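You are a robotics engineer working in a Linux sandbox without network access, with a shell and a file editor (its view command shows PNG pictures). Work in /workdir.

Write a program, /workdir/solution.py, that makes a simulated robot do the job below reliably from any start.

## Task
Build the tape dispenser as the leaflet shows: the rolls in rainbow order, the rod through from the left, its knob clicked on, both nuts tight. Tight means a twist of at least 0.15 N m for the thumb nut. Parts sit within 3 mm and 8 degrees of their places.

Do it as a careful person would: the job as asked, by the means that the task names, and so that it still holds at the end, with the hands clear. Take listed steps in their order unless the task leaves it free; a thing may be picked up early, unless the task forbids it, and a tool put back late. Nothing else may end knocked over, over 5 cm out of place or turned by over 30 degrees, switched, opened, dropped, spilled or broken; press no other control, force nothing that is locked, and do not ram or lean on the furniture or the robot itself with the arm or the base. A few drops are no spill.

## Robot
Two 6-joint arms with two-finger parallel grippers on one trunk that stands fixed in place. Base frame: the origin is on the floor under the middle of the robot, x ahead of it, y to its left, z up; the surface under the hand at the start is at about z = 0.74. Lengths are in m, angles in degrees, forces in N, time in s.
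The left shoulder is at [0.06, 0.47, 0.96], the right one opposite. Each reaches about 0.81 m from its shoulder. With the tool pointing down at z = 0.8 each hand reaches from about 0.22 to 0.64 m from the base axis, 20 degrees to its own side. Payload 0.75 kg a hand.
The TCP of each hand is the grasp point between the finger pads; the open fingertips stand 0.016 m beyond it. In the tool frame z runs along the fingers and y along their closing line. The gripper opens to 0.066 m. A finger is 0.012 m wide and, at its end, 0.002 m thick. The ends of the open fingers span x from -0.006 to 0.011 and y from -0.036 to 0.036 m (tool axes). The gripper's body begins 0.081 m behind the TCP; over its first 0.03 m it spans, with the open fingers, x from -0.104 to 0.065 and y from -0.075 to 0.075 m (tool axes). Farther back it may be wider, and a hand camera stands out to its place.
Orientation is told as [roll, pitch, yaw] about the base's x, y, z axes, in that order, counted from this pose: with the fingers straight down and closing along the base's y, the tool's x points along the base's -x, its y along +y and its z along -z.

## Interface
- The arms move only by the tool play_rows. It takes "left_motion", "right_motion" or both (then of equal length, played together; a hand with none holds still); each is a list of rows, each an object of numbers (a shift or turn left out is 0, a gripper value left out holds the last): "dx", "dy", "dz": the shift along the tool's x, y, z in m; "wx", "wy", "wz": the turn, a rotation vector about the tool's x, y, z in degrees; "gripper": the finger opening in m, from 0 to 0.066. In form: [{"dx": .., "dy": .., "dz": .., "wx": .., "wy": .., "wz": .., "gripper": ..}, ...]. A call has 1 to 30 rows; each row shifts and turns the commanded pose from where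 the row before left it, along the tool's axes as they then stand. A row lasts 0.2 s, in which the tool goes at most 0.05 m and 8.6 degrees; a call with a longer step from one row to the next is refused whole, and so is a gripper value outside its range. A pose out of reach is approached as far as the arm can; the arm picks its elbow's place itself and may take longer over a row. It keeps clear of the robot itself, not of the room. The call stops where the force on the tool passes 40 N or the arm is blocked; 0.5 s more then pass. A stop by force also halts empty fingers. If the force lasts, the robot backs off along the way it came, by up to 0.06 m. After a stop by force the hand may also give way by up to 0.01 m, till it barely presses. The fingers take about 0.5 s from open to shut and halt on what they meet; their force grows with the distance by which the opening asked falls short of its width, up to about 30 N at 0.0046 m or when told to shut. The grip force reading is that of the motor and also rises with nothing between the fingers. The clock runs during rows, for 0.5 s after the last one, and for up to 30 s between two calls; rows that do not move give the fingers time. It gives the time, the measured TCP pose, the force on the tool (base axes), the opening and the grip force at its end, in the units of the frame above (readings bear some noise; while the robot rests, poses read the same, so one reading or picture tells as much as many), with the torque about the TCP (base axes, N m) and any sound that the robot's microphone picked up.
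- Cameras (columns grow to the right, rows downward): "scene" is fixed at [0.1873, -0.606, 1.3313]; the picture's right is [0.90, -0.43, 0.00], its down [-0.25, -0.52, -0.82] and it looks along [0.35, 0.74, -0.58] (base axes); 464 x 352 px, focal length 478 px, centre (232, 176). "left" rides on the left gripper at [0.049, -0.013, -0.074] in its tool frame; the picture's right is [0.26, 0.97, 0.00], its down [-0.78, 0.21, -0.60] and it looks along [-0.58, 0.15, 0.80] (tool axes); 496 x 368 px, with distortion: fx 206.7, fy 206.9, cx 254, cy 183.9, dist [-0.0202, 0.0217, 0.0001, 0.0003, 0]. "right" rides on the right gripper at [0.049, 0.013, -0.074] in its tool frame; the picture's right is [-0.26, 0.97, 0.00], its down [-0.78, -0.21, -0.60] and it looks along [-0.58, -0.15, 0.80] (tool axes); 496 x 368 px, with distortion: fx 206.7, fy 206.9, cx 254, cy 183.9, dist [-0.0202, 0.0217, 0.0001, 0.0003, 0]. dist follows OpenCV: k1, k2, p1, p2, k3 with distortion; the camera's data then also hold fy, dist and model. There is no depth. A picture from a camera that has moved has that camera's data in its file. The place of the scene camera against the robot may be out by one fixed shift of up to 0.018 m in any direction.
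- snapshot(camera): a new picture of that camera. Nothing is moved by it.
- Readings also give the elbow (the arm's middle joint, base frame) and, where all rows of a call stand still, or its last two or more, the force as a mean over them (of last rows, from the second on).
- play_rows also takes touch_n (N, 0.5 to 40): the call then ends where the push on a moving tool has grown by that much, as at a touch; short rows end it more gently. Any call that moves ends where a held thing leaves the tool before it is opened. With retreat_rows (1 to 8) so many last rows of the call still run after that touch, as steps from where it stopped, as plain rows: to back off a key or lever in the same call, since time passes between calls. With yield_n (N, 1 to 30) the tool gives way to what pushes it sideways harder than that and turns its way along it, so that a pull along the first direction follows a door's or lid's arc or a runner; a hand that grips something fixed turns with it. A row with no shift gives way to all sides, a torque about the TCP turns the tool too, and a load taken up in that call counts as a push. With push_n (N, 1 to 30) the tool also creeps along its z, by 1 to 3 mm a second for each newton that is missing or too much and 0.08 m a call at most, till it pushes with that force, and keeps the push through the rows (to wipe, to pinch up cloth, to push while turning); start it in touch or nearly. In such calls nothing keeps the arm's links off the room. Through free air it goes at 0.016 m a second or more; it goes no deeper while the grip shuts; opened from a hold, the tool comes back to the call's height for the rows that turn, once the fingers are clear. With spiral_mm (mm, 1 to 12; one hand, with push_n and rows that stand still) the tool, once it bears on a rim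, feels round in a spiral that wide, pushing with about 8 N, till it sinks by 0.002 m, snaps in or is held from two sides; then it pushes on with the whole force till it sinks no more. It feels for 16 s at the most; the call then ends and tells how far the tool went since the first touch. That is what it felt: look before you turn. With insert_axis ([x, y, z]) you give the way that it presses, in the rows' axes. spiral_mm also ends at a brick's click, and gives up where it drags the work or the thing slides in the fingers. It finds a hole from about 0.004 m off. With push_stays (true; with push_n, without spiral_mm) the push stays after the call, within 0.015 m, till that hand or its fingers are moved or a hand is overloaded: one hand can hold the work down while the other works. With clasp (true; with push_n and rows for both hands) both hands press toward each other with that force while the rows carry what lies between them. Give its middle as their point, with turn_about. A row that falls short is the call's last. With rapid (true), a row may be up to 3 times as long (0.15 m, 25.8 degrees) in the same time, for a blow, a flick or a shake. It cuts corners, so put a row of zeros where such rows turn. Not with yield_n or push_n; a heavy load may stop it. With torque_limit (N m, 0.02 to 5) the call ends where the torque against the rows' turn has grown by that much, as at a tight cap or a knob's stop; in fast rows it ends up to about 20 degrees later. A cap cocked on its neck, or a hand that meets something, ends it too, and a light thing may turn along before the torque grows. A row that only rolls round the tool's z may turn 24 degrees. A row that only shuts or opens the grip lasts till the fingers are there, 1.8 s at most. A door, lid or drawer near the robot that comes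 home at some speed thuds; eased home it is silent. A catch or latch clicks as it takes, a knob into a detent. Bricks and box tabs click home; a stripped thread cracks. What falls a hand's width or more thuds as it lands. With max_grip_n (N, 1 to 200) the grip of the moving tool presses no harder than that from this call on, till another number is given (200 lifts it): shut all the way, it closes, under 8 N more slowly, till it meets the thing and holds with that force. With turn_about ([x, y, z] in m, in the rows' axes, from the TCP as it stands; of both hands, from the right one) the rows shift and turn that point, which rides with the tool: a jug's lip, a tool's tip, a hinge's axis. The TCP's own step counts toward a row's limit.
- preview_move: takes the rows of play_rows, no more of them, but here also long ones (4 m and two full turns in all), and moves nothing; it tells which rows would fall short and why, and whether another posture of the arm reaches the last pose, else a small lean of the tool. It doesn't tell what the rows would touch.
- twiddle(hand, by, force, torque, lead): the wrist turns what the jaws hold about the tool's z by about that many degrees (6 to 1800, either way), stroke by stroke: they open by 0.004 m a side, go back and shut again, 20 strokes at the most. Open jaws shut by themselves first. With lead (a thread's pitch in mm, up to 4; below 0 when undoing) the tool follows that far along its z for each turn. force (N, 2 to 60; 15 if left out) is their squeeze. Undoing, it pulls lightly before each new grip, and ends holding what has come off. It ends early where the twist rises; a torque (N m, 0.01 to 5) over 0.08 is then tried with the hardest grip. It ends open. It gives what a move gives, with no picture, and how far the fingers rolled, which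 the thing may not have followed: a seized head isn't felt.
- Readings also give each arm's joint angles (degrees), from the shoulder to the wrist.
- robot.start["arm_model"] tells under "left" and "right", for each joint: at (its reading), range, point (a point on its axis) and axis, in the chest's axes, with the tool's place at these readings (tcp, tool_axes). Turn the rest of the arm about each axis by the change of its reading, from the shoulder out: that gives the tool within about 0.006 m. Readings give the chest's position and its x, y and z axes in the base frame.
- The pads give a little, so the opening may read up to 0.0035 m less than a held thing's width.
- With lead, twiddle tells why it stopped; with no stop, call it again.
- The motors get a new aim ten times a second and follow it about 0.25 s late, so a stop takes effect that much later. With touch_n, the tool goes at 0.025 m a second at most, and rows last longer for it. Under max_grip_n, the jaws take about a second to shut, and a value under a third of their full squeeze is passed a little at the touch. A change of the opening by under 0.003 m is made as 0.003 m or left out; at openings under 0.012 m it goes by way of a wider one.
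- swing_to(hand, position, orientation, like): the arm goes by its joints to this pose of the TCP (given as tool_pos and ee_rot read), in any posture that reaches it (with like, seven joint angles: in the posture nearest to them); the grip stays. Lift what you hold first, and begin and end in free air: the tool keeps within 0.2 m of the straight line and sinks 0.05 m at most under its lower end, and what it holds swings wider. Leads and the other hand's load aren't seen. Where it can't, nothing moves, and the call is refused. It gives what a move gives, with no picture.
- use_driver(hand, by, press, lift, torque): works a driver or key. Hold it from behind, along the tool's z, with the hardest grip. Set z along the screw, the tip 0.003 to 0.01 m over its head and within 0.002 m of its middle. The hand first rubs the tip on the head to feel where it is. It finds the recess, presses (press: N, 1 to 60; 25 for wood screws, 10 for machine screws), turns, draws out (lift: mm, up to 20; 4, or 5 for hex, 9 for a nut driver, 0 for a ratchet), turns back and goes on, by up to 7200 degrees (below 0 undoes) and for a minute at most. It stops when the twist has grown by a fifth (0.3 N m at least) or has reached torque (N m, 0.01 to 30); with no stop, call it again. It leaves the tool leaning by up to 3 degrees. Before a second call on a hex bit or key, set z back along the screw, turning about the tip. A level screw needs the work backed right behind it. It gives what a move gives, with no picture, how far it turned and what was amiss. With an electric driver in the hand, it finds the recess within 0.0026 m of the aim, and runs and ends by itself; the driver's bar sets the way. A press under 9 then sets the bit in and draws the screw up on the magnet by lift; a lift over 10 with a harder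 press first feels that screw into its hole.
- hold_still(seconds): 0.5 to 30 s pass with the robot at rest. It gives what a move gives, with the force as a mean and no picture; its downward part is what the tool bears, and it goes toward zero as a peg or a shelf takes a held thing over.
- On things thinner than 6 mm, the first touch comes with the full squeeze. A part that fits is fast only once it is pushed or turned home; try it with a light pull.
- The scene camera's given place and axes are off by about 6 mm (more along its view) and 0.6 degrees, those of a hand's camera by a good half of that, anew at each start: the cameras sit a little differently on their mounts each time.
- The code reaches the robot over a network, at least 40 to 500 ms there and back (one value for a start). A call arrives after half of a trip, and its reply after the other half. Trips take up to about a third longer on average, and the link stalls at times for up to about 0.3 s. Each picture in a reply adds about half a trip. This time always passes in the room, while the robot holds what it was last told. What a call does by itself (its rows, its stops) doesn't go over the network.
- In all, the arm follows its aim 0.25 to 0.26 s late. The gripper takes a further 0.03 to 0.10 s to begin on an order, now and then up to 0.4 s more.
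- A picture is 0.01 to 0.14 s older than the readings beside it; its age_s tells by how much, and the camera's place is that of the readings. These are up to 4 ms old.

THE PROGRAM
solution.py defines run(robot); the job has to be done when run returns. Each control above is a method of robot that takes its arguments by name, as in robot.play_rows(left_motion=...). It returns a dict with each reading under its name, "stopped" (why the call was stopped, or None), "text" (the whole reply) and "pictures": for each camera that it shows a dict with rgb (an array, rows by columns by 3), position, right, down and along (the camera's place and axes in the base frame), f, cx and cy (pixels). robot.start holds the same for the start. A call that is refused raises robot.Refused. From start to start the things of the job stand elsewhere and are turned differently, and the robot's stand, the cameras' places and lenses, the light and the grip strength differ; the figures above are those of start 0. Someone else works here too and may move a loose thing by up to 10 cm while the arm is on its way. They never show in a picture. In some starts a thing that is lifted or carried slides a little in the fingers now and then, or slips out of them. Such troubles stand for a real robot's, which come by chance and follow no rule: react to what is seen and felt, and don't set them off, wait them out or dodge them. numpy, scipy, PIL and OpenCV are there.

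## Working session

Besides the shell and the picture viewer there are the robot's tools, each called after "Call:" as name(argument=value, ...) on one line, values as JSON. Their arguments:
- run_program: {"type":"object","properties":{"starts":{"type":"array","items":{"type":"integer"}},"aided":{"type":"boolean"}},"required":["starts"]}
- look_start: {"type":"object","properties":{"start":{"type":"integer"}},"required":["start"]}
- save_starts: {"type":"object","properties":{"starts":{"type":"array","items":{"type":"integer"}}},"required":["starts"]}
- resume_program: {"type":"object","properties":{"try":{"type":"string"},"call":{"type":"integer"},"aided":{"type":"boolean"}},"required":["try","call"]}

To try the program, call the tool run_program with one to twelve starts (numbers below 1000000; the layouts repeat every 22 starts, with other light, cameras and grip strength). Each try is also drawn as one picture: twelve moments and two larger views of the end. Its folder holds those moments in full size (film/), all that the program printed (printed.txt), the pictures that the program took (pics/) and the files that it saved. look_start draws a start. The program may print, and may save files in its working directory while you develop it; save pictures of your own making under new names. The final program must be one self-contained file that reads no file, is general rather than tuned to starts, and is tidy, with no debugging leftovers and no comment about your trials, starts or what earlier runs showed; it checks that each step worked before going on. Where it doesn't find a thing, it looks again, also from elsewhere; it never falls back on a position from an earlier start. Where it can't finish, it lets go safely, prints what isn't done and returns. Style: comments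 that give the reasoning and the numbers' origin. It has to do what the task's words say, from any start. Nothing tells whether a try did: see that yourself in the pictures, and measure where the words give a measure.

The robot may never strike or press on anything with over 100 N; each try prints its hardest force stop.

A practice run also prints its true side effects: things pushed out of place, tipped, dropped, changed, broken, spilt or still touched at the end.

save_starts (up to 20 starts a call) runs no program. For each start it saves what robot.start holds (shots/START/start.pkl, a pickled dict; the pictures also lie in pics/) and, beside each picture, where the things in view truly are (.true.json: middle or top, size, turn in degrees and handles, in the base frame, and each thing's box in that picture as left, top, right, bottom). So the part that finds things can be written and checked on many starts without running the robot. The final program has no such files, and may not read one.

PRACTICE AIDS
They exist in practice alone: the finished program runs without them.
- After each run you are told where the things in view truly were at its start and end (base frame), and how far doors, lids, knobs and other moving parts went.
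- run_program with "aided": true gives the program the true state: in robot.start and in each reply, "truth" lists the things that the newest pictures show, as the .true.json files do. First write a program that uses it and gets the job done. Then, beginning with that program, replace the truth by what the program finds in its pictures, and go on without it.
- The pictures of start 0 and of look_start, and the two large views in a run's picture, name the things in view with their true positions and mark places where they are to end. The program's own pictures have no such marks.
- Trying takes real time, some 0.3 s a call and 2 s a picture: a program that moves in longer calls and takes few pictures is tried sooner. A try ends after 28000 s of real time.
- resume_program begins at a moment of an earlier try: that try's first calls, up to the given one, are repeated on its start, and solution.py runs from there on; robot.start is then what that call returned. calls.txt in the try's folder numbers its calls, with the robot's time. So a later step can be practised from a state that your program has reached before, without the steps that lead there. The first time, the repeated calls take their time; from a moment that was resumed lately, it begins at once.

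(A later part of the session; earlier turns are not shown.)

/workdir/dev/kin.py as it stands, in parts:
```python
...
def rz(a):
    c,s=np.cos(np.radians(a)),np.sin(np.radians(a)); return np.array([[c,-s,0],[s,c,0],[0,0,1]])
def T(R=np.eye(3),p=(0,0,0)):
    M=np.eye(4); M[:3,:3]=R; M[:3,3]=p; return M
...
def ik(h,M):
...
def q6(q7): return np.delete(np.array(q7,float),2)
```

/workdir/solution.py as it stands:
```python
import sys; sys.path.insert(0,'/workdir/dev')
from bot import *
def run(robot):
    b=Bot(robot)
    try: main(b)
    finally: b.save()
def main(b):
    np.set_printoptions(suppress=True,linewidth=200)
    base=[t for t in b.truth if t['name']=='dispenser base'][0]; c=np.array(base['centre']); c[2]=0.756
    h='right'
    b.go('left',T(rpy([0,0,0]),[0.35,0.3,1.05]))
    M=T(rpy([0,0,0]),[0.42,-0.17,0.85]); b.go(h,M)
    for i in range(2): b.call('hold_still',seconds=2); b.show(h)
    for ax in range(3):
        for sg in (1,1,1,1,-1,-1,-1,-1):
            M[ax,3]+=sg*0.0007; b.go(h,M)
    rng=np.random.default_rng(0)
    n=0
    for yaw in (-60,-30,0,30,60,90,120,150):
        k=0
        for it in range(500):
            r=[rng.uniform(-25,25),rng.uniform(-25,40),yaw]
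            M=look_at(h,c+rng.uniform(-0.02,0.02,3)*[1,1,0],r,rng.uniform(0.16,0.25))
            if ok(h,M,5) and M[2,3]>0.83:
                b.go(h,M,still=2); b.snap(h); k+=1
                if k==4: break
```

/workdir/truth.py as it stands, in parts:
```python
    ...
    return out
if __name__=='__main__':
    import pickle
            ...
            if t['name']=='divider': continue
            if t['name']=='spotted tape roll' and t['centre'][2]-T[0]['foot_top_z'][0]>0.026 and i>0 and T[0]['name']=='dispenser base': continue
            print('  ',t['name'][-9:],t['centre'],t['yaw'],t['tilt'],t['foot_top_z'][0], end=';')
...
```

```bash
cd /workdir; ls -la --time-style=full-iso runs/004_start*/{solution.py,log.pkl,film.png,pics/000_left.png}; grep -v "mean force" runs/004_start0/printed.txt | head -32; python3 -c "
import pickle,numpy as np
L=pickle.load(open('runs/004_start0/log.pkl','rb'))
for n in ('snapshot','play_rows'): print(n,np.mean([l['dt'] for l in L if l['name']==n]))
import cv2
for s in (0,7):
  L=pickle.load(open(f'runs/004_start{s}/log.pkl','rb'))
  ims=[l['r']['pictures']['right']['rgb'][:,:,::-1] for l in L if l['name']=='snapshot']
  ims=ims[::3]+[ims[1]]
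  cv2.imwrite(f'tmp/m{s}.png',np.vstack([np.hstack(ims[i*4:i*4+4]) for i in range(3)]))
"
```

```text
-rw-r--r-- 1 agent agent  1487721 1970-01-01 00:00:00.000000000 +0000 runs/004_start0/film.png
-rw-r--r-- 1 agent agent 17931891 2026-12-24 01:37:16.430430574 +0000 runs/004_start0/log.pkl
-rw-r--r-- 1 agent agent   303415 1970-01-01 00:00:00.000000000 +0000 runs/004_start0/pics/000_left.png
-rw-r--r-- 1 agent agent      990 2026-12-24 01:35:19.145038340 +0000 runs/004_start0/solution.py
-rw-r--r-- 1 agent agent  1421088 1970-01-01 00:00:00.000000000 +0000 runs/004_start7/film.png
-rw-r--r-- 1 agent agent 17932689 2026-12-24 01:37:10.738430830 +0000 runs/004_start7/log.pkl
-rw-r--r-- 1 agent agent   275504 1970-01-01 00:00:00.000000000 +0000 runs/004_start7/pics/000_left.png
-rw-r--r-- 1 agent agent      990 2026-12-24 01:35:18.303947864 +0000 runs/004_start7/solution.py
1 l 1.9 cmd [ 350.  300. 1050.] err [ 1.5 -3.1 -4.1] [0.3 0.9 0.1] F [14.3, -8.1, 5.8] w 0.066 0.1
2 r 4.6 cmd [ 420. -170.  850.] err [-3.   0.4  5.6] [ 0.2  0.2 -0.2] F [-7.9, -4.8, 3.0] w 0.066 0.1
3 r 7.3 cmd [ 420. -170.  850.] err [-2.2  0.4  5. ] [ 0.2  0.2 -0.2] F [-7.1, -5.5, 3.0] w 0.066 0.0
4 r 10.1 cmd [ 420. -170.  850.] err [-2.   0.4  4.8] [ 0.3  0.2 -0.2] F [-4.9, -4.3, 2.4] w 0.066 0.1
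5 r 11.1 cmd [ 420.7 -170.   850. ] err [-2.2 -0.1  4.5] [ 0.3  0.2 -0.2] F [-7.4, -6.1, 2.9] w 0.066 0.0
6 r 12.1 cmd [ 421.4 -170.   850. ] err [-2.8 -0.1  3.6] [ 0.2  0.2 -0.2] F [-10.3, -7.6, 2.4] w 0.066 0.0
7 r 13.1 cmd [ 422.1 -170.   850. ] err [-3.1  0.2  2.6] [ 0.2  0.3 -0.2] F [-15.0, -10.9, 0.8] w 0.066 0.0
8 r 14.0 cmd [ 422.8 -170.   850. ] err [-3.1  0.8  2.4] [ 0.2  0.2 -0.2] F [-15.1, -12.3, 0.2] w 0.066 0.0
9 r 14.9 cmd [ 422.1 -170.   850. ] err [-2.3  0.9  2.5] [ 0.2  0.2 -0.2] F [-7.5, -5.5, 2.2] w 0.066 0.1
10 r 15.9 cmd [ 421.4 -170.   850. ] err [-1.5  1.   2.5] [ 0.3  0.2 -0.2] F [-6.2, -5.7, 3.0] w 0.066 0.2
11 r 16.9 cmd [ 420.7 -170.   850. ] err [-0.7  1.1  2.5] [ 0.3  0.2 -0.2] F [-5.5, -5.2, 2.3] w 0.066 0.1
12 r 17.9 cmd [ 420. -170.  850.] err [0.  1.2 2.4] [ 0.3  0.2 -0.2] F [-6.9, -4.5, 2.4] w 0.066 0.1
13 r 18.8 cmd [ 420.  -169.3  850. ] err [0.  0.7 2.5] [ 0.3  0.2 -0.1] F [-5.5, -4.9, 3.0] w 0.066 0.0
14 r 19.8 cmd [ 420.  -168.6  850. ] err [0.  0.1 2.4] [ 0.3  0.2 -0.1] F [-4.4, -4.6, 3.3] w 0.066 0.0
15 r 20.7 cmd [ 420.  -167.9  850. ] err [-0.2 -0.2  2.4] [ 0.3  0.2 -0.1] F [-5.9, -5.8, 0.7] w 0.066 0.1
16 r 21.7 cmd [ 420.  -167.2  850. ] err [-0.7  0.   2.3] [ 0.3  0.2 -0.1] F [-12.9, -10.9, 0.2] w 0.066 0.1
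17 r 22.8 cmd [ 420.  -167.9  850. ] err [-0.6  1.   2.4] [ 0.3  0.1 -0.1] F [-11.6, -10.6, 1.3] w 0.066 0.2
18 r 23.8 cmd [ 420.  -168.6  850. ] err [-0.5  1.8  2.4] [ 0.3  0.1 -0.1] F [-5.5, -5.4, 1.5] w 0.066 0.0
19 r 24.7 cmd [ 420.  -169.3  850. ] err [-0.4  2.3  2.4] [ 0.3  0.1 -0.2] F [-3.4, -1.9, 2.4] w 0.066 0.0
20 r 25.7 cmd [ 420. -170.  850.] err [0.  2.5 2.3] [ 0.3  0.2 -0.2] F [2.5, 3.3, 2.5] w 0.066 0.1
21 r 26.6 cmd [ 420.  -170.   850.7] err [-0.1  2.4  1.5] [ 0.3  0.2 -0.2] F [1.5, 2.7, 1.9] w 0.066 0.1
22 r 27.5 cmd [ 420.  -170.   851.4] err [0.1 2.  0.6] [ 0.3  0.2 -0.2] F [2.7, 3.2, 0.8] w 0.066 0.0
23 r 28.5 cmd [ 420.  -170.   852.1] err [ 0.   1.8 -0.2] [ 0.3  0.2 -0.2] F [-1.6, -0.3, -0.2] w 0.066 0.0
24 r 29.4 cmd [ 420.  -170.   852.8] err [-0.1  1.6 -0.9] [ 0.2  0.3 -0.2] F [-2.3, -1.0, -0.7] w 0.066 0.0
25 r 30.4 cmd [ 420.  -170.   852.1] err [ 0.   1.5 -0.2] [ 0.2  0.3 -0.2] F [0.2, 0.6, 1.1] w 0.066 0.0
26 r 31.4 cmd [ 420.  -170.   851.4] err [0.1 1.4 0.3] [ 0.2  0.3 -0.2] F [0.5, 0.9, 0.9] w 0.066 0.1
27 r 32.4 cmd [ 420.  -170.   850.7] err [0.  1.3 0.9] [ 0.2  0.3 -0.2] F [-0.7, -0.3, 2.5] w 0.066 0.0
28 r 33.3 cmd [ 420. -170.  850.] err [0.  1.3 1.5] [ 0.2  0.3 -0.2] F [5.8, 3.7, 3.4] w 0.066 0.0
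29 r 36.3 cmd [ 371.7 -137.7  906.7] err [ -0.5  -2.8 -12.9] [-1.2  1.2 -0.2] F [5.7, 7.4, -5.8] w 0.066 0.0
31 r 38.4 cmd [ 372.7 -129.6  859.8] err [3.  0.8 7.1] [ 0.7 -0.4 -0.3] F [2.8, 3.9, 6.3] w 0.066 0.1
33 r 41.0 cmd [ 422.2 -142.   887. ] err [-1.5  1.   3.3] [0.3 0.1 0.2] F [-17.8, -15.3, -3.2] w 0.066 0.0
35 r 43.2 cmd [ 426.4 -120.9  889. ] err [ -1.6  -1.5 -13.7] [-0.8  1.8 -0.1] F [16.9, 16.6, -1.7] w 0.066 0.0
snapshot 1.1735183522105217
play_rows 1.2842287400673176
```

View /workdir/tmp/m7.png

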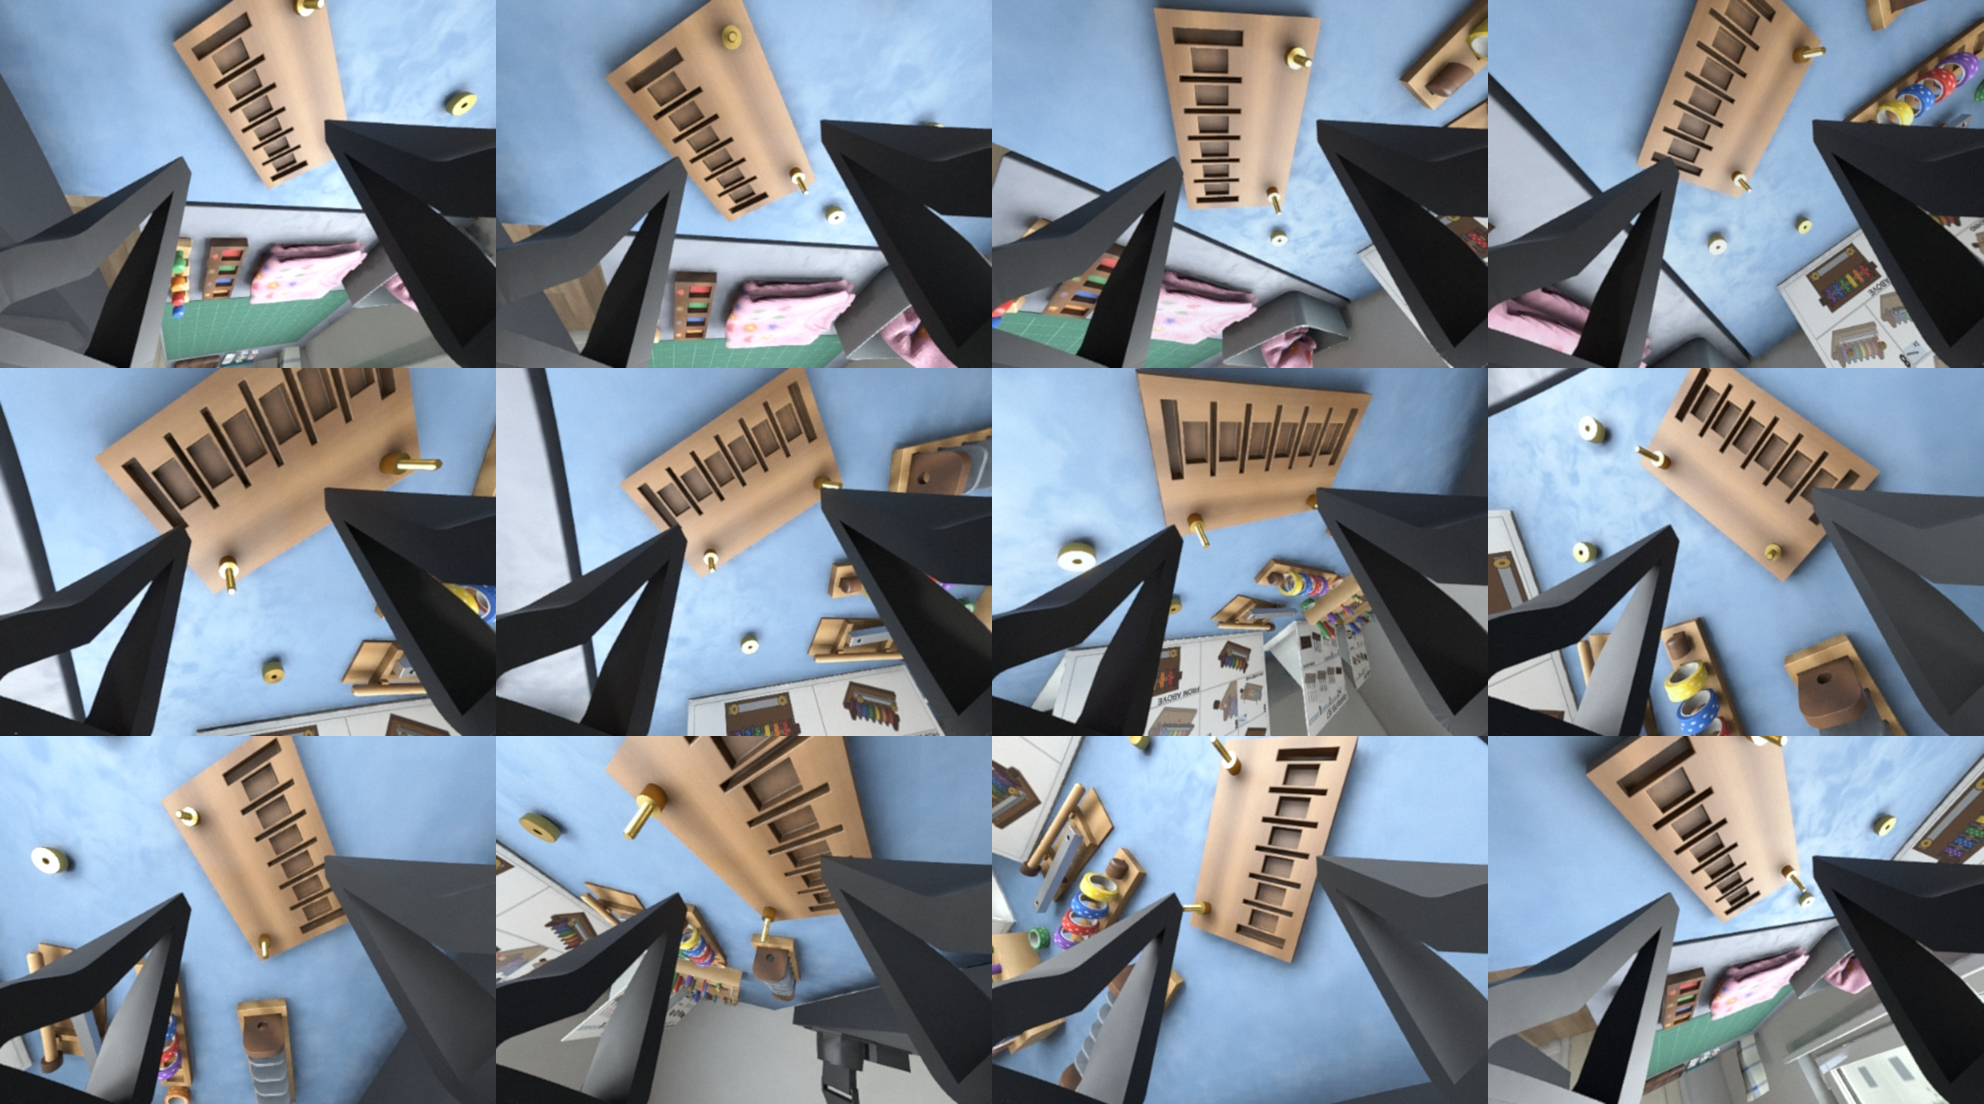

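```bash
cd /workdir && python3 -c "import matplotlib; print(matplotlib.__version__)"; pip list 2>/dev/null | head -30; which gcc g++; cat > tmp/a.py <<'E'
import sys; sys.path.insert(0,'/workdir/dev')
from bot import *
np.set_printoptions(suppress=True,linewidth=200,precision=2,floatmode='fixed',sign=' ')
for s in (0,7):
    L=pickle.load(open(f'runs/004_start{s}/log.pkl','rb'))
    h='right'; prev=None; D=[];E=[]
    for i,l in enumerate(L):
        if l['name']=='snapshot': continue
        qc=ik(h,l['cmd'][h]); qm=q6(l['r'][h+'_joint angles'])
        if prev is not None:
            if s==0 and (i<14 or 27<i<66): print(i,np.round(qc-prev,1),qm-qc)
            if i>27: D.append(qc-prev);E.append(qm-qc)
        prev=qc
    D=np.array(D);E=np.array(E)
    for j in range(6): print(j,'+ %.2f %.2f  - %.2f %.2f'%(np.median(E[D[:,j]>3,j]),E[D[:,j]>3,j].std(),np.median(E[D[:,j]<-3,j]),E[D[:,j]<-3,j].std()))
E
python3 tmp/a.py
```

```text
1 [-20.10  18.40  15.50   0.00 -34.50 -20.00] [ 0.09 -0.81  0.18  0.30  0.73  0.09]
2 [ 0.00  0.00  0.00  0.00  0.00  0.00] [ 0.09 -0.71  0.18  0.40  0.53  0.09]
3 [ 0.00  0.00  0.00  0.00  0.00  0.00] [ 0.09 -0.61  0.08  0.40  0.53  0.09]
4 [-0.10  0.10 -0.20  0.00  0.10 -0.10] [ 0.05 -0.71  0.25  0.40  0.46 -0.05]
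5 [-0.10  0.10 -0.20  0.00  0.10 -0.10] [ 0.10 -0.70  0.41  0.40  0.29  0.00]
6 [-0.10  0.10 -0.20  0.00  0.10 -0.10] [ 0.16 -0.49  0.37  0.40  0.22  0.06]
7 [-0.10  0.10 -0.20  0.00  0.10 -0.10] [ 0.21 -0.48  0.34  0.40  0.15  0.11]
8 [ 0.10 -0.10  0.20  0.00 -0.10  0.10] [ 0.16 -0.39  0.17  0.40  0.22  0.06]
9 [ 0.10 -0.10  0.20  0.00 -0.10  0.10] [ 0.10 -0.30  0.01  0.40  0.29  0.00]
10 [ 0.10 -0.10  0.20  0.00 -0.10  0.10] [ 0.05 -0.21 -0.15  0.40  0.36 -0.05]
11 [ 0.10 -0.10  0.20  0.00 -0.10  0.10] [-0.01 -0.11 -0.42  0.40  0.43 -0.11]
12 [ 0.10  0.10 -0.10  0.00  0.10  0.10] [-0.07 -0.09 -0.28  0.40  0.37 -0.17]
13 [ 0.10  0.10 -0.10  0.00  0.10  0.10] [-0.14 -0.17 -0.14  0.40  0.31 -0.24]
28 [ 11.10  -9.10   3.90 -10.40   1.70  75.00] [-0.23  1.56  0.08  0.24 -0.01 -0.27]
30 [  8.30   5.00   6.50 -24.40  -8.40  20.70] [-0.29 -0.66 -0.40  0.22  0.16 -0.30]
32 [-18.70  11.60 -30.70  39.00  28.90 -36.00] [ 0.05 -0.34  0.02  0.28  0.29 -0.18]
34 [  3.70  -7.30  11.90  -5.80 -19.70   5.30] [-0.19  1.72 -0.32  0.72  0.37 -0.41]
36 [ -2.00  -7.10  18.80   5.70 -14.90 -34.90] [ 0.17  1.53 -0.39  0.42  0.28  0.13]
38 [-17.60  31.60 -50.20  21.90  47.60 -16.60] [ 0.14 -0.01 -0.22  0.18 -0.09 -0.17]
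40 [ 21.60 -29.30  40.20 -28.10 -36.40  23.70] [-0.31  1.72 -0.62  0.57 -0.01 -0.60]
42 [  5.60  14.60 -13.50 -14.90  11.20  12.00] [-0.18 -0.51  0.13  0.44 -0.07 -0.63]
44 [  2.00 -17.60  19.80   2.50 -11.70 -27.90] [-0.15  1.89 -1.00  0.05  0.42 -0.09]
46 [-27.00  -2.10   3.70  40.70  -2.50 -46.70] [ 0.14  0.02  0.50  0.21 -0.01 -0.07]
48 [ -5.30  32.20 -49.90   8.30  46.70  15.80] [-0.01  0.01 -0.39  0.25  0.63 -0.07]
50 [ 2.20  3.10 -9.20 -5.20  4.90  2.30] [-0.25 -0.22  0.34  0.57 -0.20 -0.10]
52 [  7.10 -14.70  33.00 -15.90 -34.20 -35.10] [-0.19  1.91 -0.50  0.46  0.55 -0.01]
54 [ 13.60  -2.20  -0.50 -20.50  -1.00  18.90] [-0.29  1.68  0.65  0.55 -0.27 -0.44]
56 [-16.00 -22.40  37.70  34.00 -26.70 -36.80] [ 0.17  1.17 -0.32  0.24  0.63  0.14]
58 [  2.70  19.90 -37.50 -11.10  35.50  19.80] [-0.08 -0.31  0.21  0.28 -0.17 -0.05]
60 [ -1.80   6.90  -2.50   4.60  -3.70 -36.00] [ 0.21 -0.40  0.45  0.36  0.12  0.21]
62 [ 31.40 -20.80  29.20 -48.60 -18.20  51.70] [-0.16  1.79 -0.81  0.35 -0.08 -0.32]
64 [-40.40   7.90  -7.30  58.90   3.00 -73.00] [-0.07 -0.55  0.79  0.48 -0.33 -0.27]
0 + -0.19 0.08  - 0.13 0.09
1 + -0.29 0.32  - 1.60 0.33
2 + -0.50 0.43  - 0.02 0.61
3 + 0.22 0.19  - 0.45 0.14
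4 + 0.15 0.36  - 0.33 0.27
5 + -0.33 0.23  - 0.02 0.23
0 + -0.14 0.11  - 0.16 0.14
1 + -0.30 0.46  - 1.54 0.37
2 + -0.61 0.39  - -0.40 0.83
3 + 0.11 0.19  - 0.22 0.27
4 + 0.36 0.42  - 0.29 0.25
5 + -0.32 0.39  - 0.16 0.24Traceback (most recent call last):
  File "<string>", line 1, in <module>
    import matplotlib; print(matplotlib.__version__)
    ^^^^^^^^^^^^^^^^^
ModuleNotFoundError: No module named 'matplotlib'
which: no gcc in (/usr/local/sbin:/usr/local/bin:/usr/sbin:/usr/bin:/sbin:/bin)
which: no g++ in (/usr/local/sbin:/usr/local/bin:/usr/sbin:/usr/bin:/sbin:/bin)
```

```bash
cd /workdir && cat > dev/vis0.py <<'E'
import numpy as np, cv2, pickle
from kin import *
class Pic:
    def __init__(s,p):
        s.rgb=p['rgb']; R=np.array([p['right'],p['down'],p['along']]).T
        u,_,v=np.linalg.svd(R); s.T=T(u@v,p['position'])
        s.K=np.array([[p['f'],0,p['cx']-0.5],[0,p.get('fy',p['f']),p['cy']-0.5],[0,0,1]]); s.d=np.array(p.get('dist',np.zeros(5)),float)
    def proj_c(s,X):
        x=X[:,0]/X[:,2]; y=X[:,1]/X[:,2]; r=x*x+y*y; k1,k2,p1,p2,k3=s.d
        g=1+r*(k1+r*(k2+r*k3))
        return np.c_[s.K[0,0]*(x*g+2*p1*x*y+p2*(r+2*x*x))+s.K[0,2],s.K[1,1]*(y*g+p1*(r+2*y*y)+2*p2*x*y)+s.K[1,2]]
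    def proj(s,X,Tc=None):
        Tc=s.T if Tc is None else Tc
        return s.proj_c((np.atleast_2d(X)-Tc[:3,3])@Tc[:3,:3])
def load(run,cam):
    L=pickle.load(open(f'/workdir/runs/{run}/log.pkl','rb')); out=[]
    for i,l in enumerate(L):
        if l['name']=='snapshot' and cam in l['r']['pictures']:
            p=Pic(l['r']['pictures'][cam]); p.last=l['last']; p.truth=l['r'].get('truth'); p.i=i+1; p.cmd=l['cmd']; out.append(p)
    return out
def ap(M,X): return np.asarray(X)@M[:3,:3].T+M[:3,3]
inv=np.linalg.inv
def montage(ims,n,f):
    ims=list(ims)
    while len(ims)%n: ims.append(ims[0]*0)
    cv2.imwrite(f,np.vstack([np.hstack(ims[i:i+n]) for i in range(0,len(ims),n)]))
E
cat > tmp/a.py <<'E'
import sys; sys.path.insert(0,'/workdir/dev')
from vis0 import *
P=load('004_start7','right')
p=P[6]
B=T(rz(130),[0.394,-0.132,0.74])
C=np.array([[-.095,-.06,.016],[.095,-.06,.016],[.095,.06,.016],[-.095,.06,.016]])
print(p.proj(ap(B,C)))
obs=np.array([[1320-992,18],[1294-992,208],[1190-992,209],[1154-992,8]],float)
pr=p.proj(ap(B,C)); obs=obs[[np.argmin(np.linalg.norm(obs-q,axis=1)) for q in pr]]
_,r,t=cv2.solvePnP(C,obs,p.K,p.d)
M=T(cv2.Rodrigues(r)[0],t.ravel())
u,v=np.meshgrid(np.arange(-.11,.11,.00015),np.arange(.07,-.07,-.00015))
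m=p.proj_c(ap(M,np.c_[u.ravel(),v.ravel(),u.ravel()*0+.016])).reshape(u.shape+(2,)).astype('f4')
im=cv2.remap(p.rgb[:,:,::-1].copy(),m[...,0],m[...,1],cv2.INTER_CUBIC)
for x in range(-100,101,10): cv2.putText(im,str(x),(int((x+110)/.15),20),0,0.5,(0,0,255)); cv2.line(im,(int((x+110)/.15),0),(int((x+110)/.15),2000),(0,0,255),1)
for y in range(-60,61,10): cv2.putText(im,str(y),(0,int((70-y)/.15)),0,0.5,(0,0,255)); cv2.line(im,(0,int((70-y)/.15)),(2000,int((70-y)/.15)),(0,0,255),1)
cv2.imwrite('tmp/a.png',im)
E
python3 tmp/a.py
```

```text
[[289.48116196 202.80870422]
 [340.89842859  17.0645618 ]
 [173.95241757  -5.2669156 ]
 [195.43846424 200.73760455]]
```

View /workdir/tmp/a.png

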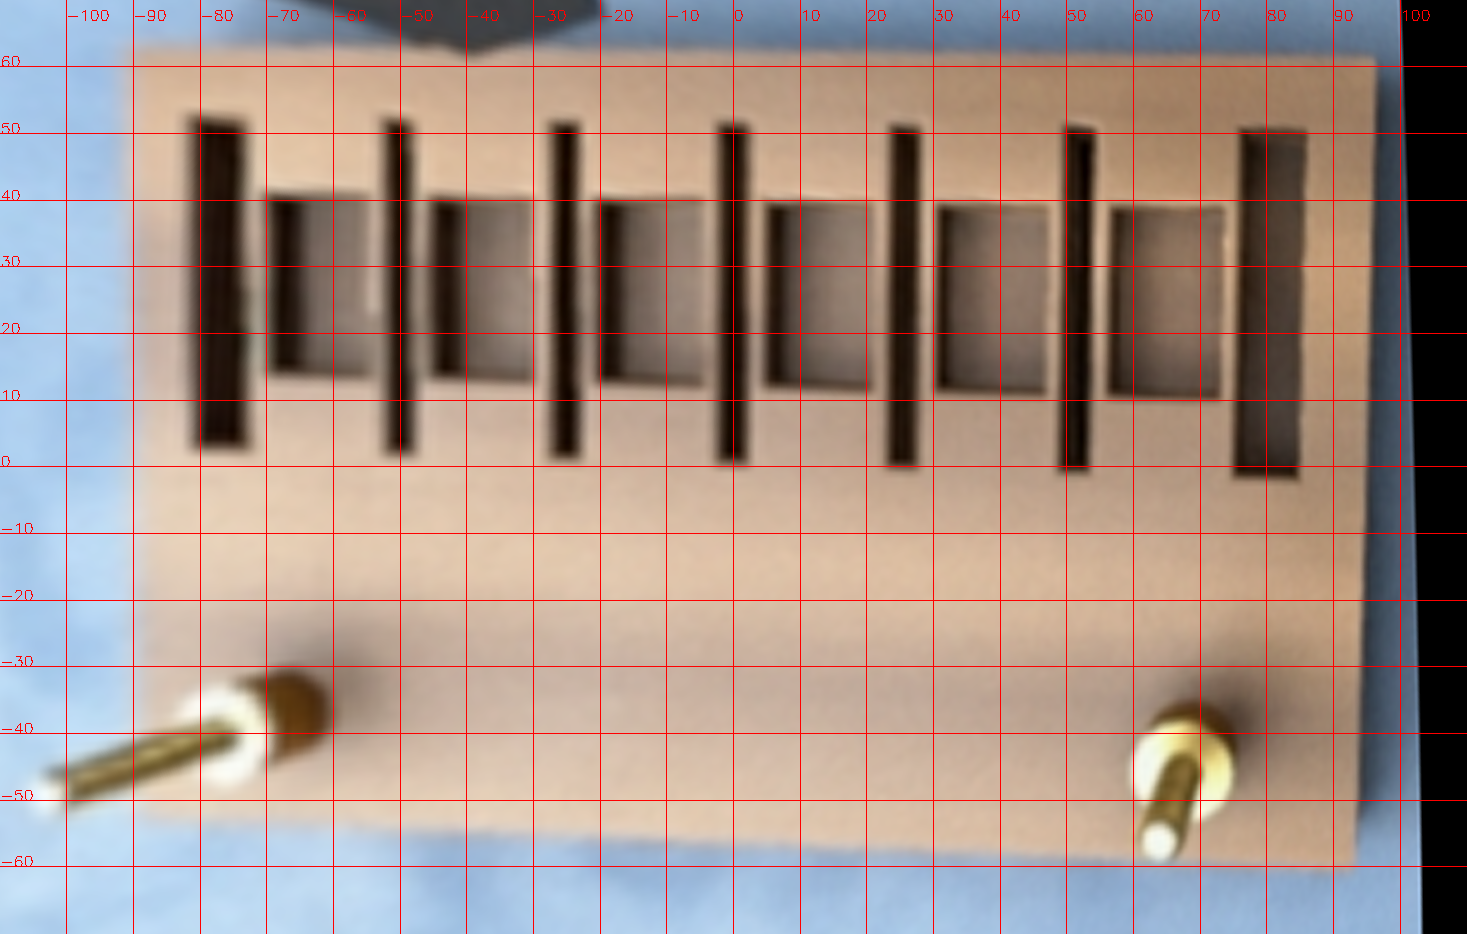

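```bash
cd /workdir && cat > dev/basefit.py <<'E'
import sys; sys.path.insert(0,'/workdir/dev')
from vis0 import *
from scipy.optimize import least_squares, minimize
from scipy.ndimage import map_coordinates as mc
def rects(g):
    pitch,sw,sl,ew,ex,pw,pl,yc=g
    R=[(0,0,190,120)]+[(pitch*i,yc,sw,sl) for i in range(-2,3)]+[(s*ex,yc,ew,sl) for s in(-1,1)]+[(pitch*(i-2.5),yc,pw,pl) for i in range(6)]
    return np.array(R)/1e3
G0=np.array([26,5,51,10,80.5,17,28,25.])
def edges(g):
    X=[];N=[];K=[]
    for k,(x,y,w,l) in enumerate(rects(g)):
        w0,l0=rects(G0)[k,2:]
        for s in(-1,1):
            for t in np.linspace(-.5,.5,int(l0/.004)+3)[1:-1]: X.append((x+s*w/2,y+t*l,0));N.append((s,0,0));K.append(k)
            for t in np.linspace(-.5,.5,int(w0/.006)+3)[1:-1]: X.append((x+t*w,y+s*l/2,0));N.append((0,s,0));K.append(k)
    return np.array(X),np.array(N,float),np.array(K)
mask=np.ones((368,496),'u1')
cv2.fillPoly(mask,[np.array([(0,228),(95,200),(185,152),(198,172),(160,368),(0,368)]),np.array([(312,118),(496,122),(496,368),(430,368),(312,148)])],0)
def vis(u): 
    return (mc(mask,u[:,::-1].T,order=0)>0)&(u[:,0]>4)&(u[:,0]<491)&(u[:,1]>4)&(u[:,1]<363)
def pert(M,d,c=np.array([0,0,.09])):
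    R=Rot.from_rotvec(d[3:]).as_matrix(); return T(R,c-R@c+d[:3])@M
u,v=np.meshgrid(np.arange(-.11,.11,.004),np.arange(-.075,.075,.004)); GX=np.c_[u.ravel(),v.ravel(),0*u.ravel()]
tv=np.full(len(GX),-1.)
for k,(x,y,w,l) in enumerate(rects(G0)): tv[(abs(GX[:,0]-x)<w/2)&(abs(GX[:,1]-y)<l/2)]=1 if k==0 else 0.3
def coarse(p,M):
    f=p.rgb.astype('f4'); F=cv2.GaussianBlur(np.clip(f[...,0]-f[...,2],-40,40),(0,0),2)
    def c(d):
        u=p.proj_c(ap(pert(M,d*[.01,.01,.01,.05,.05,.05]),GX)); m=vis(u)
        return -np.corrcoef(mc(F,u[m,::-1].T,order=1),tv[m])[0,1]+0.003*d@d
    r=minimize(c,np.zeros(6),method='BFGS',options=dict(eps=0.02)); return pert(M,r.x*[.01,.01,.01,.05,.05,.05])
def match(p,M,g,w):
    X,N,K=edges(g); u=p.proj_c(ap(M,X)); t=p.proj_c(ap(M,X+1e-4*np.cross(N,[0,0,1])))-u; n=np.c_[-t[:,1],t[:,0]]; n/=np.linalg.norm(n,axis=1)[:,None]
    n*=np.sign(((p.proj_c(ap(M,X+1e-4*N))-u)*n).sum(1))[:,None]
    f=(p.rgb.astype('f4')/255)**GAM*255; s=np.arange(-w-1,w+1.01,0.25); q=u[:,None]+s[None,:,None]*n[:,None]
    A=mc(f[...,0],[q[...,1],q[...,0]],order=3); B=mc(f[...,2]-f[...,0],[q[...,1],q[...,0]],order=3)
    A[K==0]=B[K==0]; D=A[:,6:]-A[:,:-6]; j=D.argmax(1); ok=(j>0)&(j<D.shape[1]-1)&vis(u)&(D.max(1)>10); j=np.clip(j,1,D.shape[1]-2); i=np.arange(len(j))
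    o=s[3:-3][j]+0.25*0.5*(D[i,j-1]-D[i,j+1])/(D[i,j-1]-2*D[i,j]+D[i,j+1]-1e-9)
    return ok,u+o[:,None]*n,n
GAM=1.0
def fine(p,M,g,ws=(5,4,3,2,2)):
    X=edges(g)[0]
    for w in ws:
        ok,q,n=match(p,M,g,w)
        r=least_squares(lambda d:((p.proj_c(ap(pert(M,d),X[ok]))-q[ok])*n[ok]).sum(1),np.zeros(6),loss='cauchy',f_scale=w/5)
        M=pert(M,r.x)
    return M,np.median(abs(r.fun)),ok.sum()
if __name__=='__main__':
    np.set_printoptions(suppress=True,linewidth=200,precision=2,floatmode='fixed',sign=' ')
    for run in sys.argv[1:]:
        P=load(run,'right'); b=[t for t in P[0].truth if t['name']=='dispenser base'][0]
        B=T(rz(b['yaw']),b['centre'][:2]+[0.756]); g=G0
        for p in P: p.M=fine(p,coarse(p,inv(p.T)@B),g)[0]
        for it in range(3):
            ms=[match(p,p.M,g,2) for p in P]
            def res(g):
                X=edges(g)[0]; return np.concatenate([((p.proj_c(ap(p.M,X[ok]))-q[ok])*n[ok]).sum(1) for p,(ok,q,n) in zip(P,ms)])
            g=least_squares(res,g,loss='cauchy',f_scale=0.3).x
            for p in P: p.M,p.e,p.n=fine(p,p.M,g,(2,))
        print(g,np.array([p.e for p in P]))
        out=[]
        for p in P:
            Tt=T(rpy(p.last['right_ee_rot']),p.last['right_tool_pos']); X=inv(Tt)@p.T; Tr=B@inv(p.M)@inv(X)
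            if len(out)%2==0: print(p.i,(Tr[:3,3]-Tt[:3,3])*1e3,Rot.from_matrix(Tr[:3,:3]@Tt[:3,:3].T).as_rotvec(degrees=True),q6(p.last['right_joint angles']))
            out.append(dict(M=p.M,X=X,Tt=Tt,q=q6(p.last['right_joint angles']),B=B,qc=ik('right',p.cmd['right']),e=p.e))
        pickle.dump(out,open(f'/workdir/tmp/{run}.pkl','wb'))
E
time python3 dev/basefit.py 004_start0 004_start7
```

```text
[ 25.99   4.62  50.79   9.69  80.39  16.94  28.03  24.38] [ 0.12  0.13  0.13  0.12  0.11  0.12  0.10  0.23  0.13  0.14  0.12  0.13  0.17  0.16  0.20  0.15  0.16  0.19  0.18  0.16  0.16  0.09  0.17  0.13  0.16  0.18  0.17  0.20  0.19  0.10  0.13  0.11]
30 [-0.39  4.16  1.68] [-0.74 -1.47  0.43] [ 50.70  22.80  91.30 -10.20  64.10 114.50]
34 [-0.47  3.80  0.47] [-1.30 -1.69  0.21] [ 40.50  37.50  67.00   4.50  84.90  99.30]
38 [-1.78  3.26  1.30] [-0.83 -1.30  0.48] [ 42.40  25.00  97.30   4.50  50.30  70.00]
42 [-1.22  3.42  1.22] [-0.75 -1.37  0.39] [45.90 27.50 87.10 -1.50 61.20 76.40]
46 [-1.97  3.92  1.46] [-0.49 -1.31  0.52] [ 53.60  24.70  93.00 -14.40  61.10  61.00]
50 [-2.51  1.68 -0.31] [-1.54 -0.88  0.03] [  21.40   52.90   47.40   34.80  105.50   30.10]
54 [-1.46  0.85  0.81] [-1.24 -0.78  0.35] [30.60 43.20 71.10 13.90 76.20 -2.60]
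58 [-4.44  1.55  0.61] [-1.28 -1.12  0.55] [ 28.60  17.90 108.50  27.20  48.60 -20.30]
62 [-2.23 -0.29  0.55] [-1.50 -0.74  0.31] [ 29.60  43.10  69.20  20.80  79.90 -36.40]
66 [-4.79 -0.55 -1.24] [-0.86 -0.66  0.30] [ 20.30  30.10  91.40  31.20  64.20 -58.10]
70 [-2.21 -1.00  0.52] [-1.47 -1.10  0.28] [ 32.50  43.90  69.70  17.30  79.80 -63.70]
74 [-3.75 -0.62 -0.72] [-0.97 -0.78  0.31] [ 26.00  23.20  96.30  21.70  56.60 -75.50]
78 [-2.72  1.44  1.17] [-1.08 -1.36  0.45] [ 44.90  18.60 107.70  -7.00  39.60 -69.90]
82 [-3.10  0.37  1.55] [-1.58 -1.66  0.05] [ 34.40  39.20  62.00   5.50  87.20 -86.30]
86 [-3.32  4.10  2.29] [-0.59 -1.60  0.76] [ 61.90  18.40 114.20 -57.50  45.00 -51.10]
90 [-1.41  2.76  2.58] [-1.11 -2.05  0.42] [ 55.00  40.40  74.50 -27.60  75.70 -83.20]
[ 25.99   4.54  50.91   9.64  80.38  16.83  28.17  24.50] [ 0.20  0.24  0.17  0.19  0.21  0.15  0.20  0.25  0.24  0.10  0.13  0.14  0.17  0.16  0.09  0.12  0.16  0.18  0.22  0.15  0.17  0.15  0.15  0.14  0.12  0.12  0.16  0.16  0.18  0.13  0.11  0.18]
30 [-5.05  0.60 -4.72] [ 2.62 -2.11 -2.65] [ 55.40  22.10  92.50 -10.50  64.10 119.10]
34 [-4.46  0.58 -4.52] [ 1.39 -2.24 -3.01] [  44.40   35.20   71.00    4.80   82.40  102.80]
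38 [-0.71  2.03 -3.10] [ 2.15 -1.44 -3.16] [ 47.00  23.90  99.10   3.30  49.20  74.90]
42 [-2.47  1.96 -3.78] [ 2.34 -1.82 -3.06] [50.30 26.30 88.90 -2.20 60.90 81.00]
46 [-1.70  3.59 -4.88] [ 2.66 -1.55 -2.64] [ 58.40  24.20  93.90 -14.60  61.70  65.80]
50 [-2.20  2.73 -5.59] [-0.68 -0.98 -3.34] [ 24.60  47.40  57.80  35.30  99.50  29.40]
54 [ 0.54  4.02 -4.41] [ 0.74 -1.67 -3.37] [ 34.40  40.60  75.90  14.50  73.20   0.30]
58 [ 3.28  3.93 -2.31] [ 0.85 -0.61 -3.65] [ 33.10  15.70 111.90  27.40  45.70 -16.80]
62 [-0.45  5.15 -4.01] [ 0.65 -1.25 -3.57] [ 33.00  39.90  74.70  21.40  76.40 -34.40]
66 [ 2.18  4.58 -4.16] [ 0.70 -0.31 -3.62] [ 24.30  26.90  96.50  32.20  60.70 -56.30]
70 [-1.74  6.20 -3.98] [ 0.81 -1.28 -3.51] [ 36.20  40.80  75.40  18.00  76.00 -61.40]
74 [ 0.59  5.03 -1.75] [ 1.40 -0.71 -3.54] [ 30.20  20.40 100.90  22.10  53.30 -72.40]
78 [-5.29  5.76 -5.30] [ 2.37 -2.30 -2.61] [ 48.70  37.60  68.70 -12.00  83.80 -68.10]
82 [-5.44  5.59 -5.06] [ 1.00 -2.35 -2.82] [ 44.90  60.90  32.90  -0.60 105.30 -74.00]
86 [-5.44  5.93 -3.98] [ 1.27 -1.59 -3.00] [  40.80   41.20   57.60    1.60   90.50 -109.10]
90 [-7.48  5.95 -7.00] [ 3.66  0.32 -1.58] [ 67.30  19.10 114.00 -56.10  48.20 -48.40]
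real	0m36.610s
user	0m36.172s
sys	0m1.697s
```

```bash
cd /workdir && cat > dev/armfit.py <<'E'
import sys; sys.path.insert(0,'/workdir/dev')
from vis0 import *
from scipy.optimize import least_squares
np.set_printoptions(suppress=True,linewidth=200,precision=2,floatmode='fixed',sign=' ')
def E(d): return T(Rot.from_rotvec(d[3:],degrees=True).as_matrix(),d[:3]/1e3)
def grav(h,q):
    M,pts,ax=fk(h,q,True); e,w=pts[2],pts[3]; s=pts[0]
    ms=[(0.8,s+(e-s)*0.7,1),(0.75,e+(w-e)*0.6,2),(0.9,w+M[:3,2]*0.085,5)]
    return np.array([sum(np.cross(c-pts[j],[0,0,-9.81*m])@ax[j] for m,c,k in ms if k>=j) for j in range(6)])
for run in sys.argv[1:]:
    D=pickle.load(open(f'/workdir/tmp/{run}.pkl','rb'))
    for d in D:
        d['q']=ik('right',d['Tt']); d['g']=grav('right',d['q'])
    for mode in ('off','off+sag','off+sag+link','off+sag+fric','off+sag+lash'):
        def res(x,pr=True):
            r=[]
            for d in D:
                dq=x[:6].copy()
                if 'sag' in mode: dq+=x[18:24]*d['g']
                if 'fric' in mode: dq+=x[24:30]*(d['qc']-d['q'])
                if 'lash' in mode: dq+=x[24:30]*np.tanh(d['g']/0.03)
                Tr=fk('right',d['q']+dq)
                if 'link' in mode:
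                    _,pts,_=fk('right',d['q'],True); Tr[:3,3]+=(x[24]*(pts[2]-pts[1])+x[25]*(pts[3]-pts[2]))/300
                Tm=d['B']@E(x[12:18])@inv(d['M'])@inv(E(x[6:12])@d['X'])
                r.append(np.r_[(Tm[:3,3]-Tr[:3,3])*1e3/0.3,Rot.from_matrix(Tm[:3,:3]@Tr[:3,:3].T).as_rotvec(degrees=True)/0.15])
            if not pr: return np.array(r)*[.3,.3,.3,.15,.15,.15]
            return np.r_[np.ravel(r),x/np.r_[[3]*6,2,2,2,.4,.4,.4,.3,.3,1,.02,.02,.3,[2]*6,[2]*6]]
        x=least_squares(res,np.zeros(30)).x
        print(run,mode,'rms',res(x,False).std(0)); print('   q',x[:6],'cam',x[6:12],'B',x[12:18]); print('   sag',x[18:24],x[24:])
E
python3 dev/armfit.py 004_start0 004_start7
```

```text
004_start0 off rms [ 1.04  0.79  0.49  0.28  0.36  0.07]
   q [ 0.68 -0.27  0.09 -1.43 -0.18  0.33] cam [ 0.74  1.47 -1.32  0.01  0.13  0.01] B [ 0.37 -0.18  1.95  0.17 -0.03  0.58]
   sag [ 0.00  0.00  0.00  0.00  0.00  0.00] [ 0.00  0.00  0.00  0.00  0.00  0.00]
004_start0 off+sag rms [ 1.04  0.78  0.50  0.28  0.36  0.07]
   q [ 0.68 -0.23  0.11 -1.43 -0.23  0.34] cam [ 0.71  1.45 -1.59  0.01  0.11  0.01] B [ 0.29 -0.15  2.12  0.17 -0.03  0.58]
   sag [-0.00 -0.01  0.01 -0.11 -0.39  0.00] [ 0.00  0.00  0.00  0.00  0.00  0.00]
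004_start0 off+sag+link rms [ 1.03  0.78  0.50  0.28  0.36  0.07]
   q [ 0.68  0.09  0.11 -1.43 -0.24  0.35] cam [ 0.72  1.45 -1.79  0.02  0.12  0.01] B [ 0.11 -0.10  2.51  0.17 -0.03  0.57]
   sag [ 0.00 -0.03 -0.02 -0.14 -0.44 -0.00] [ 0.30 -0.89  0.00  0.00  0.00  0.00]
004_start0 off+sag+fric rms [ 1.03  0.78  0.49  0.28  0.36  0.08]
   q [ 0.69 -0.22 -0.01 -1.39 -0.21  0.35] cam [ 0.73  1.47 -1.57  0.00  0.12  0.01] B [ 0.26 -0.15  2.17  0.17 -0.03  0.59]
   sag [-0.00 -0.01  0.04 -0.12 -0.37  0.00] [ 0.02  0.01  0.03  0.18  0.07 -0.06]
004_start0 off+sag+lash rms [ 1.03  0.76  0.50  0.29  0.37  0.08]
   q [ 0.69 -0.13  0.02 -1.44 -0.23  0.35] cam [ 0.74  1.47 -1.59  0.01  0.12  0.01] B [ 0.33 -0.17  2.07  0.17 -0.03  0.58]
   sag [-0.00 -0.01  0.03  0.20 -0.05 -0.00] [ 0.00 -0.06  0.01 -0.08 -0.05  0.00]
004_start7 off rms [ 0.56  0.48  0.49  0.18  0.23  0.07]
   q [ 0.42 -0.60  0.09  0.42 -1.71  3.09] cam [-2.73 -1.02  4.33 -0.15 -0.23  0.05] B [ 0.51 -5.67  4.02  0.12 -0.10  0.19]
   sag [ 0.00  0.00  0.00  0.00  0.00  0.00] [ 0.00  0.00  0.00  0.00  0.00  0.00]
004_start7 off+sag rms [ 0.52  0.45  0.49  0.23  0.28  0.08]
   q [ 0.42 -0.98 -0.36  0.41 -1.83  3.08] cam [-2.73 -0.94  3.78 -0.16 -0.25  0.05] B [ 0.41 -4.68  5.23  0.11 -0.10  0.20]
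   sag [ 0.00  0.02  0.21  0.16 -0.82  0.00] [ 0.00  0.00  0.00  0.00  0.00  0.00]
004_start7 off+sag+link rms [ 0.50  0.39  0.51  0.17  0.22  0.08]
   q [ 0.42 -0.33 -0.18  0.44 -1.72  3.12] cam [-2.63 -0.99 -0.14 -0.14 -0.21  0.06] B [ 0.08 -0.99  5.77  0.05 -0.11  0.14]
   sag [-0.00  0.00 -0.03 -0.33  0.05 -0.00] [-4.78 -3.59  0.00  0.00  0.00  0.00]
004_start7 off+sag+fric rms [ 0.53  0.44  0.49  0.23  0.28  0.08]
   q [ 0.42 -1.06 -0.22  0.43 -1.79  3.07] cam [-2.74 -0.97  3.99 -0.16 -0.25  0.05] B [ 0.41 -4.62  5.30  0.11 -0.10  0.21]
   sag [-0.00  0.02  0.18  0.10 -0.74  0.00] [ 0.13  0.00 -0.01  0.15 -0.02  0.01]
004_start7 off+sag+lash rms [ 0.52  0.44  0.49  0.24  0.28  0.08]
   q [ 0.42 -0.68 -0.25  0.41 -1.84  3.08] cam [-2.73 -0.94  3.78 -0.16 -0.25  0.05] B [ 0.41 -4.66  5.22  0.11 -0.10  0.20]
   sag [-0.00  0.02  0.22  0.22 -0.98  0.00] [-0.00 -0.30 -0.11 -0.01  0.03  0.00]
```

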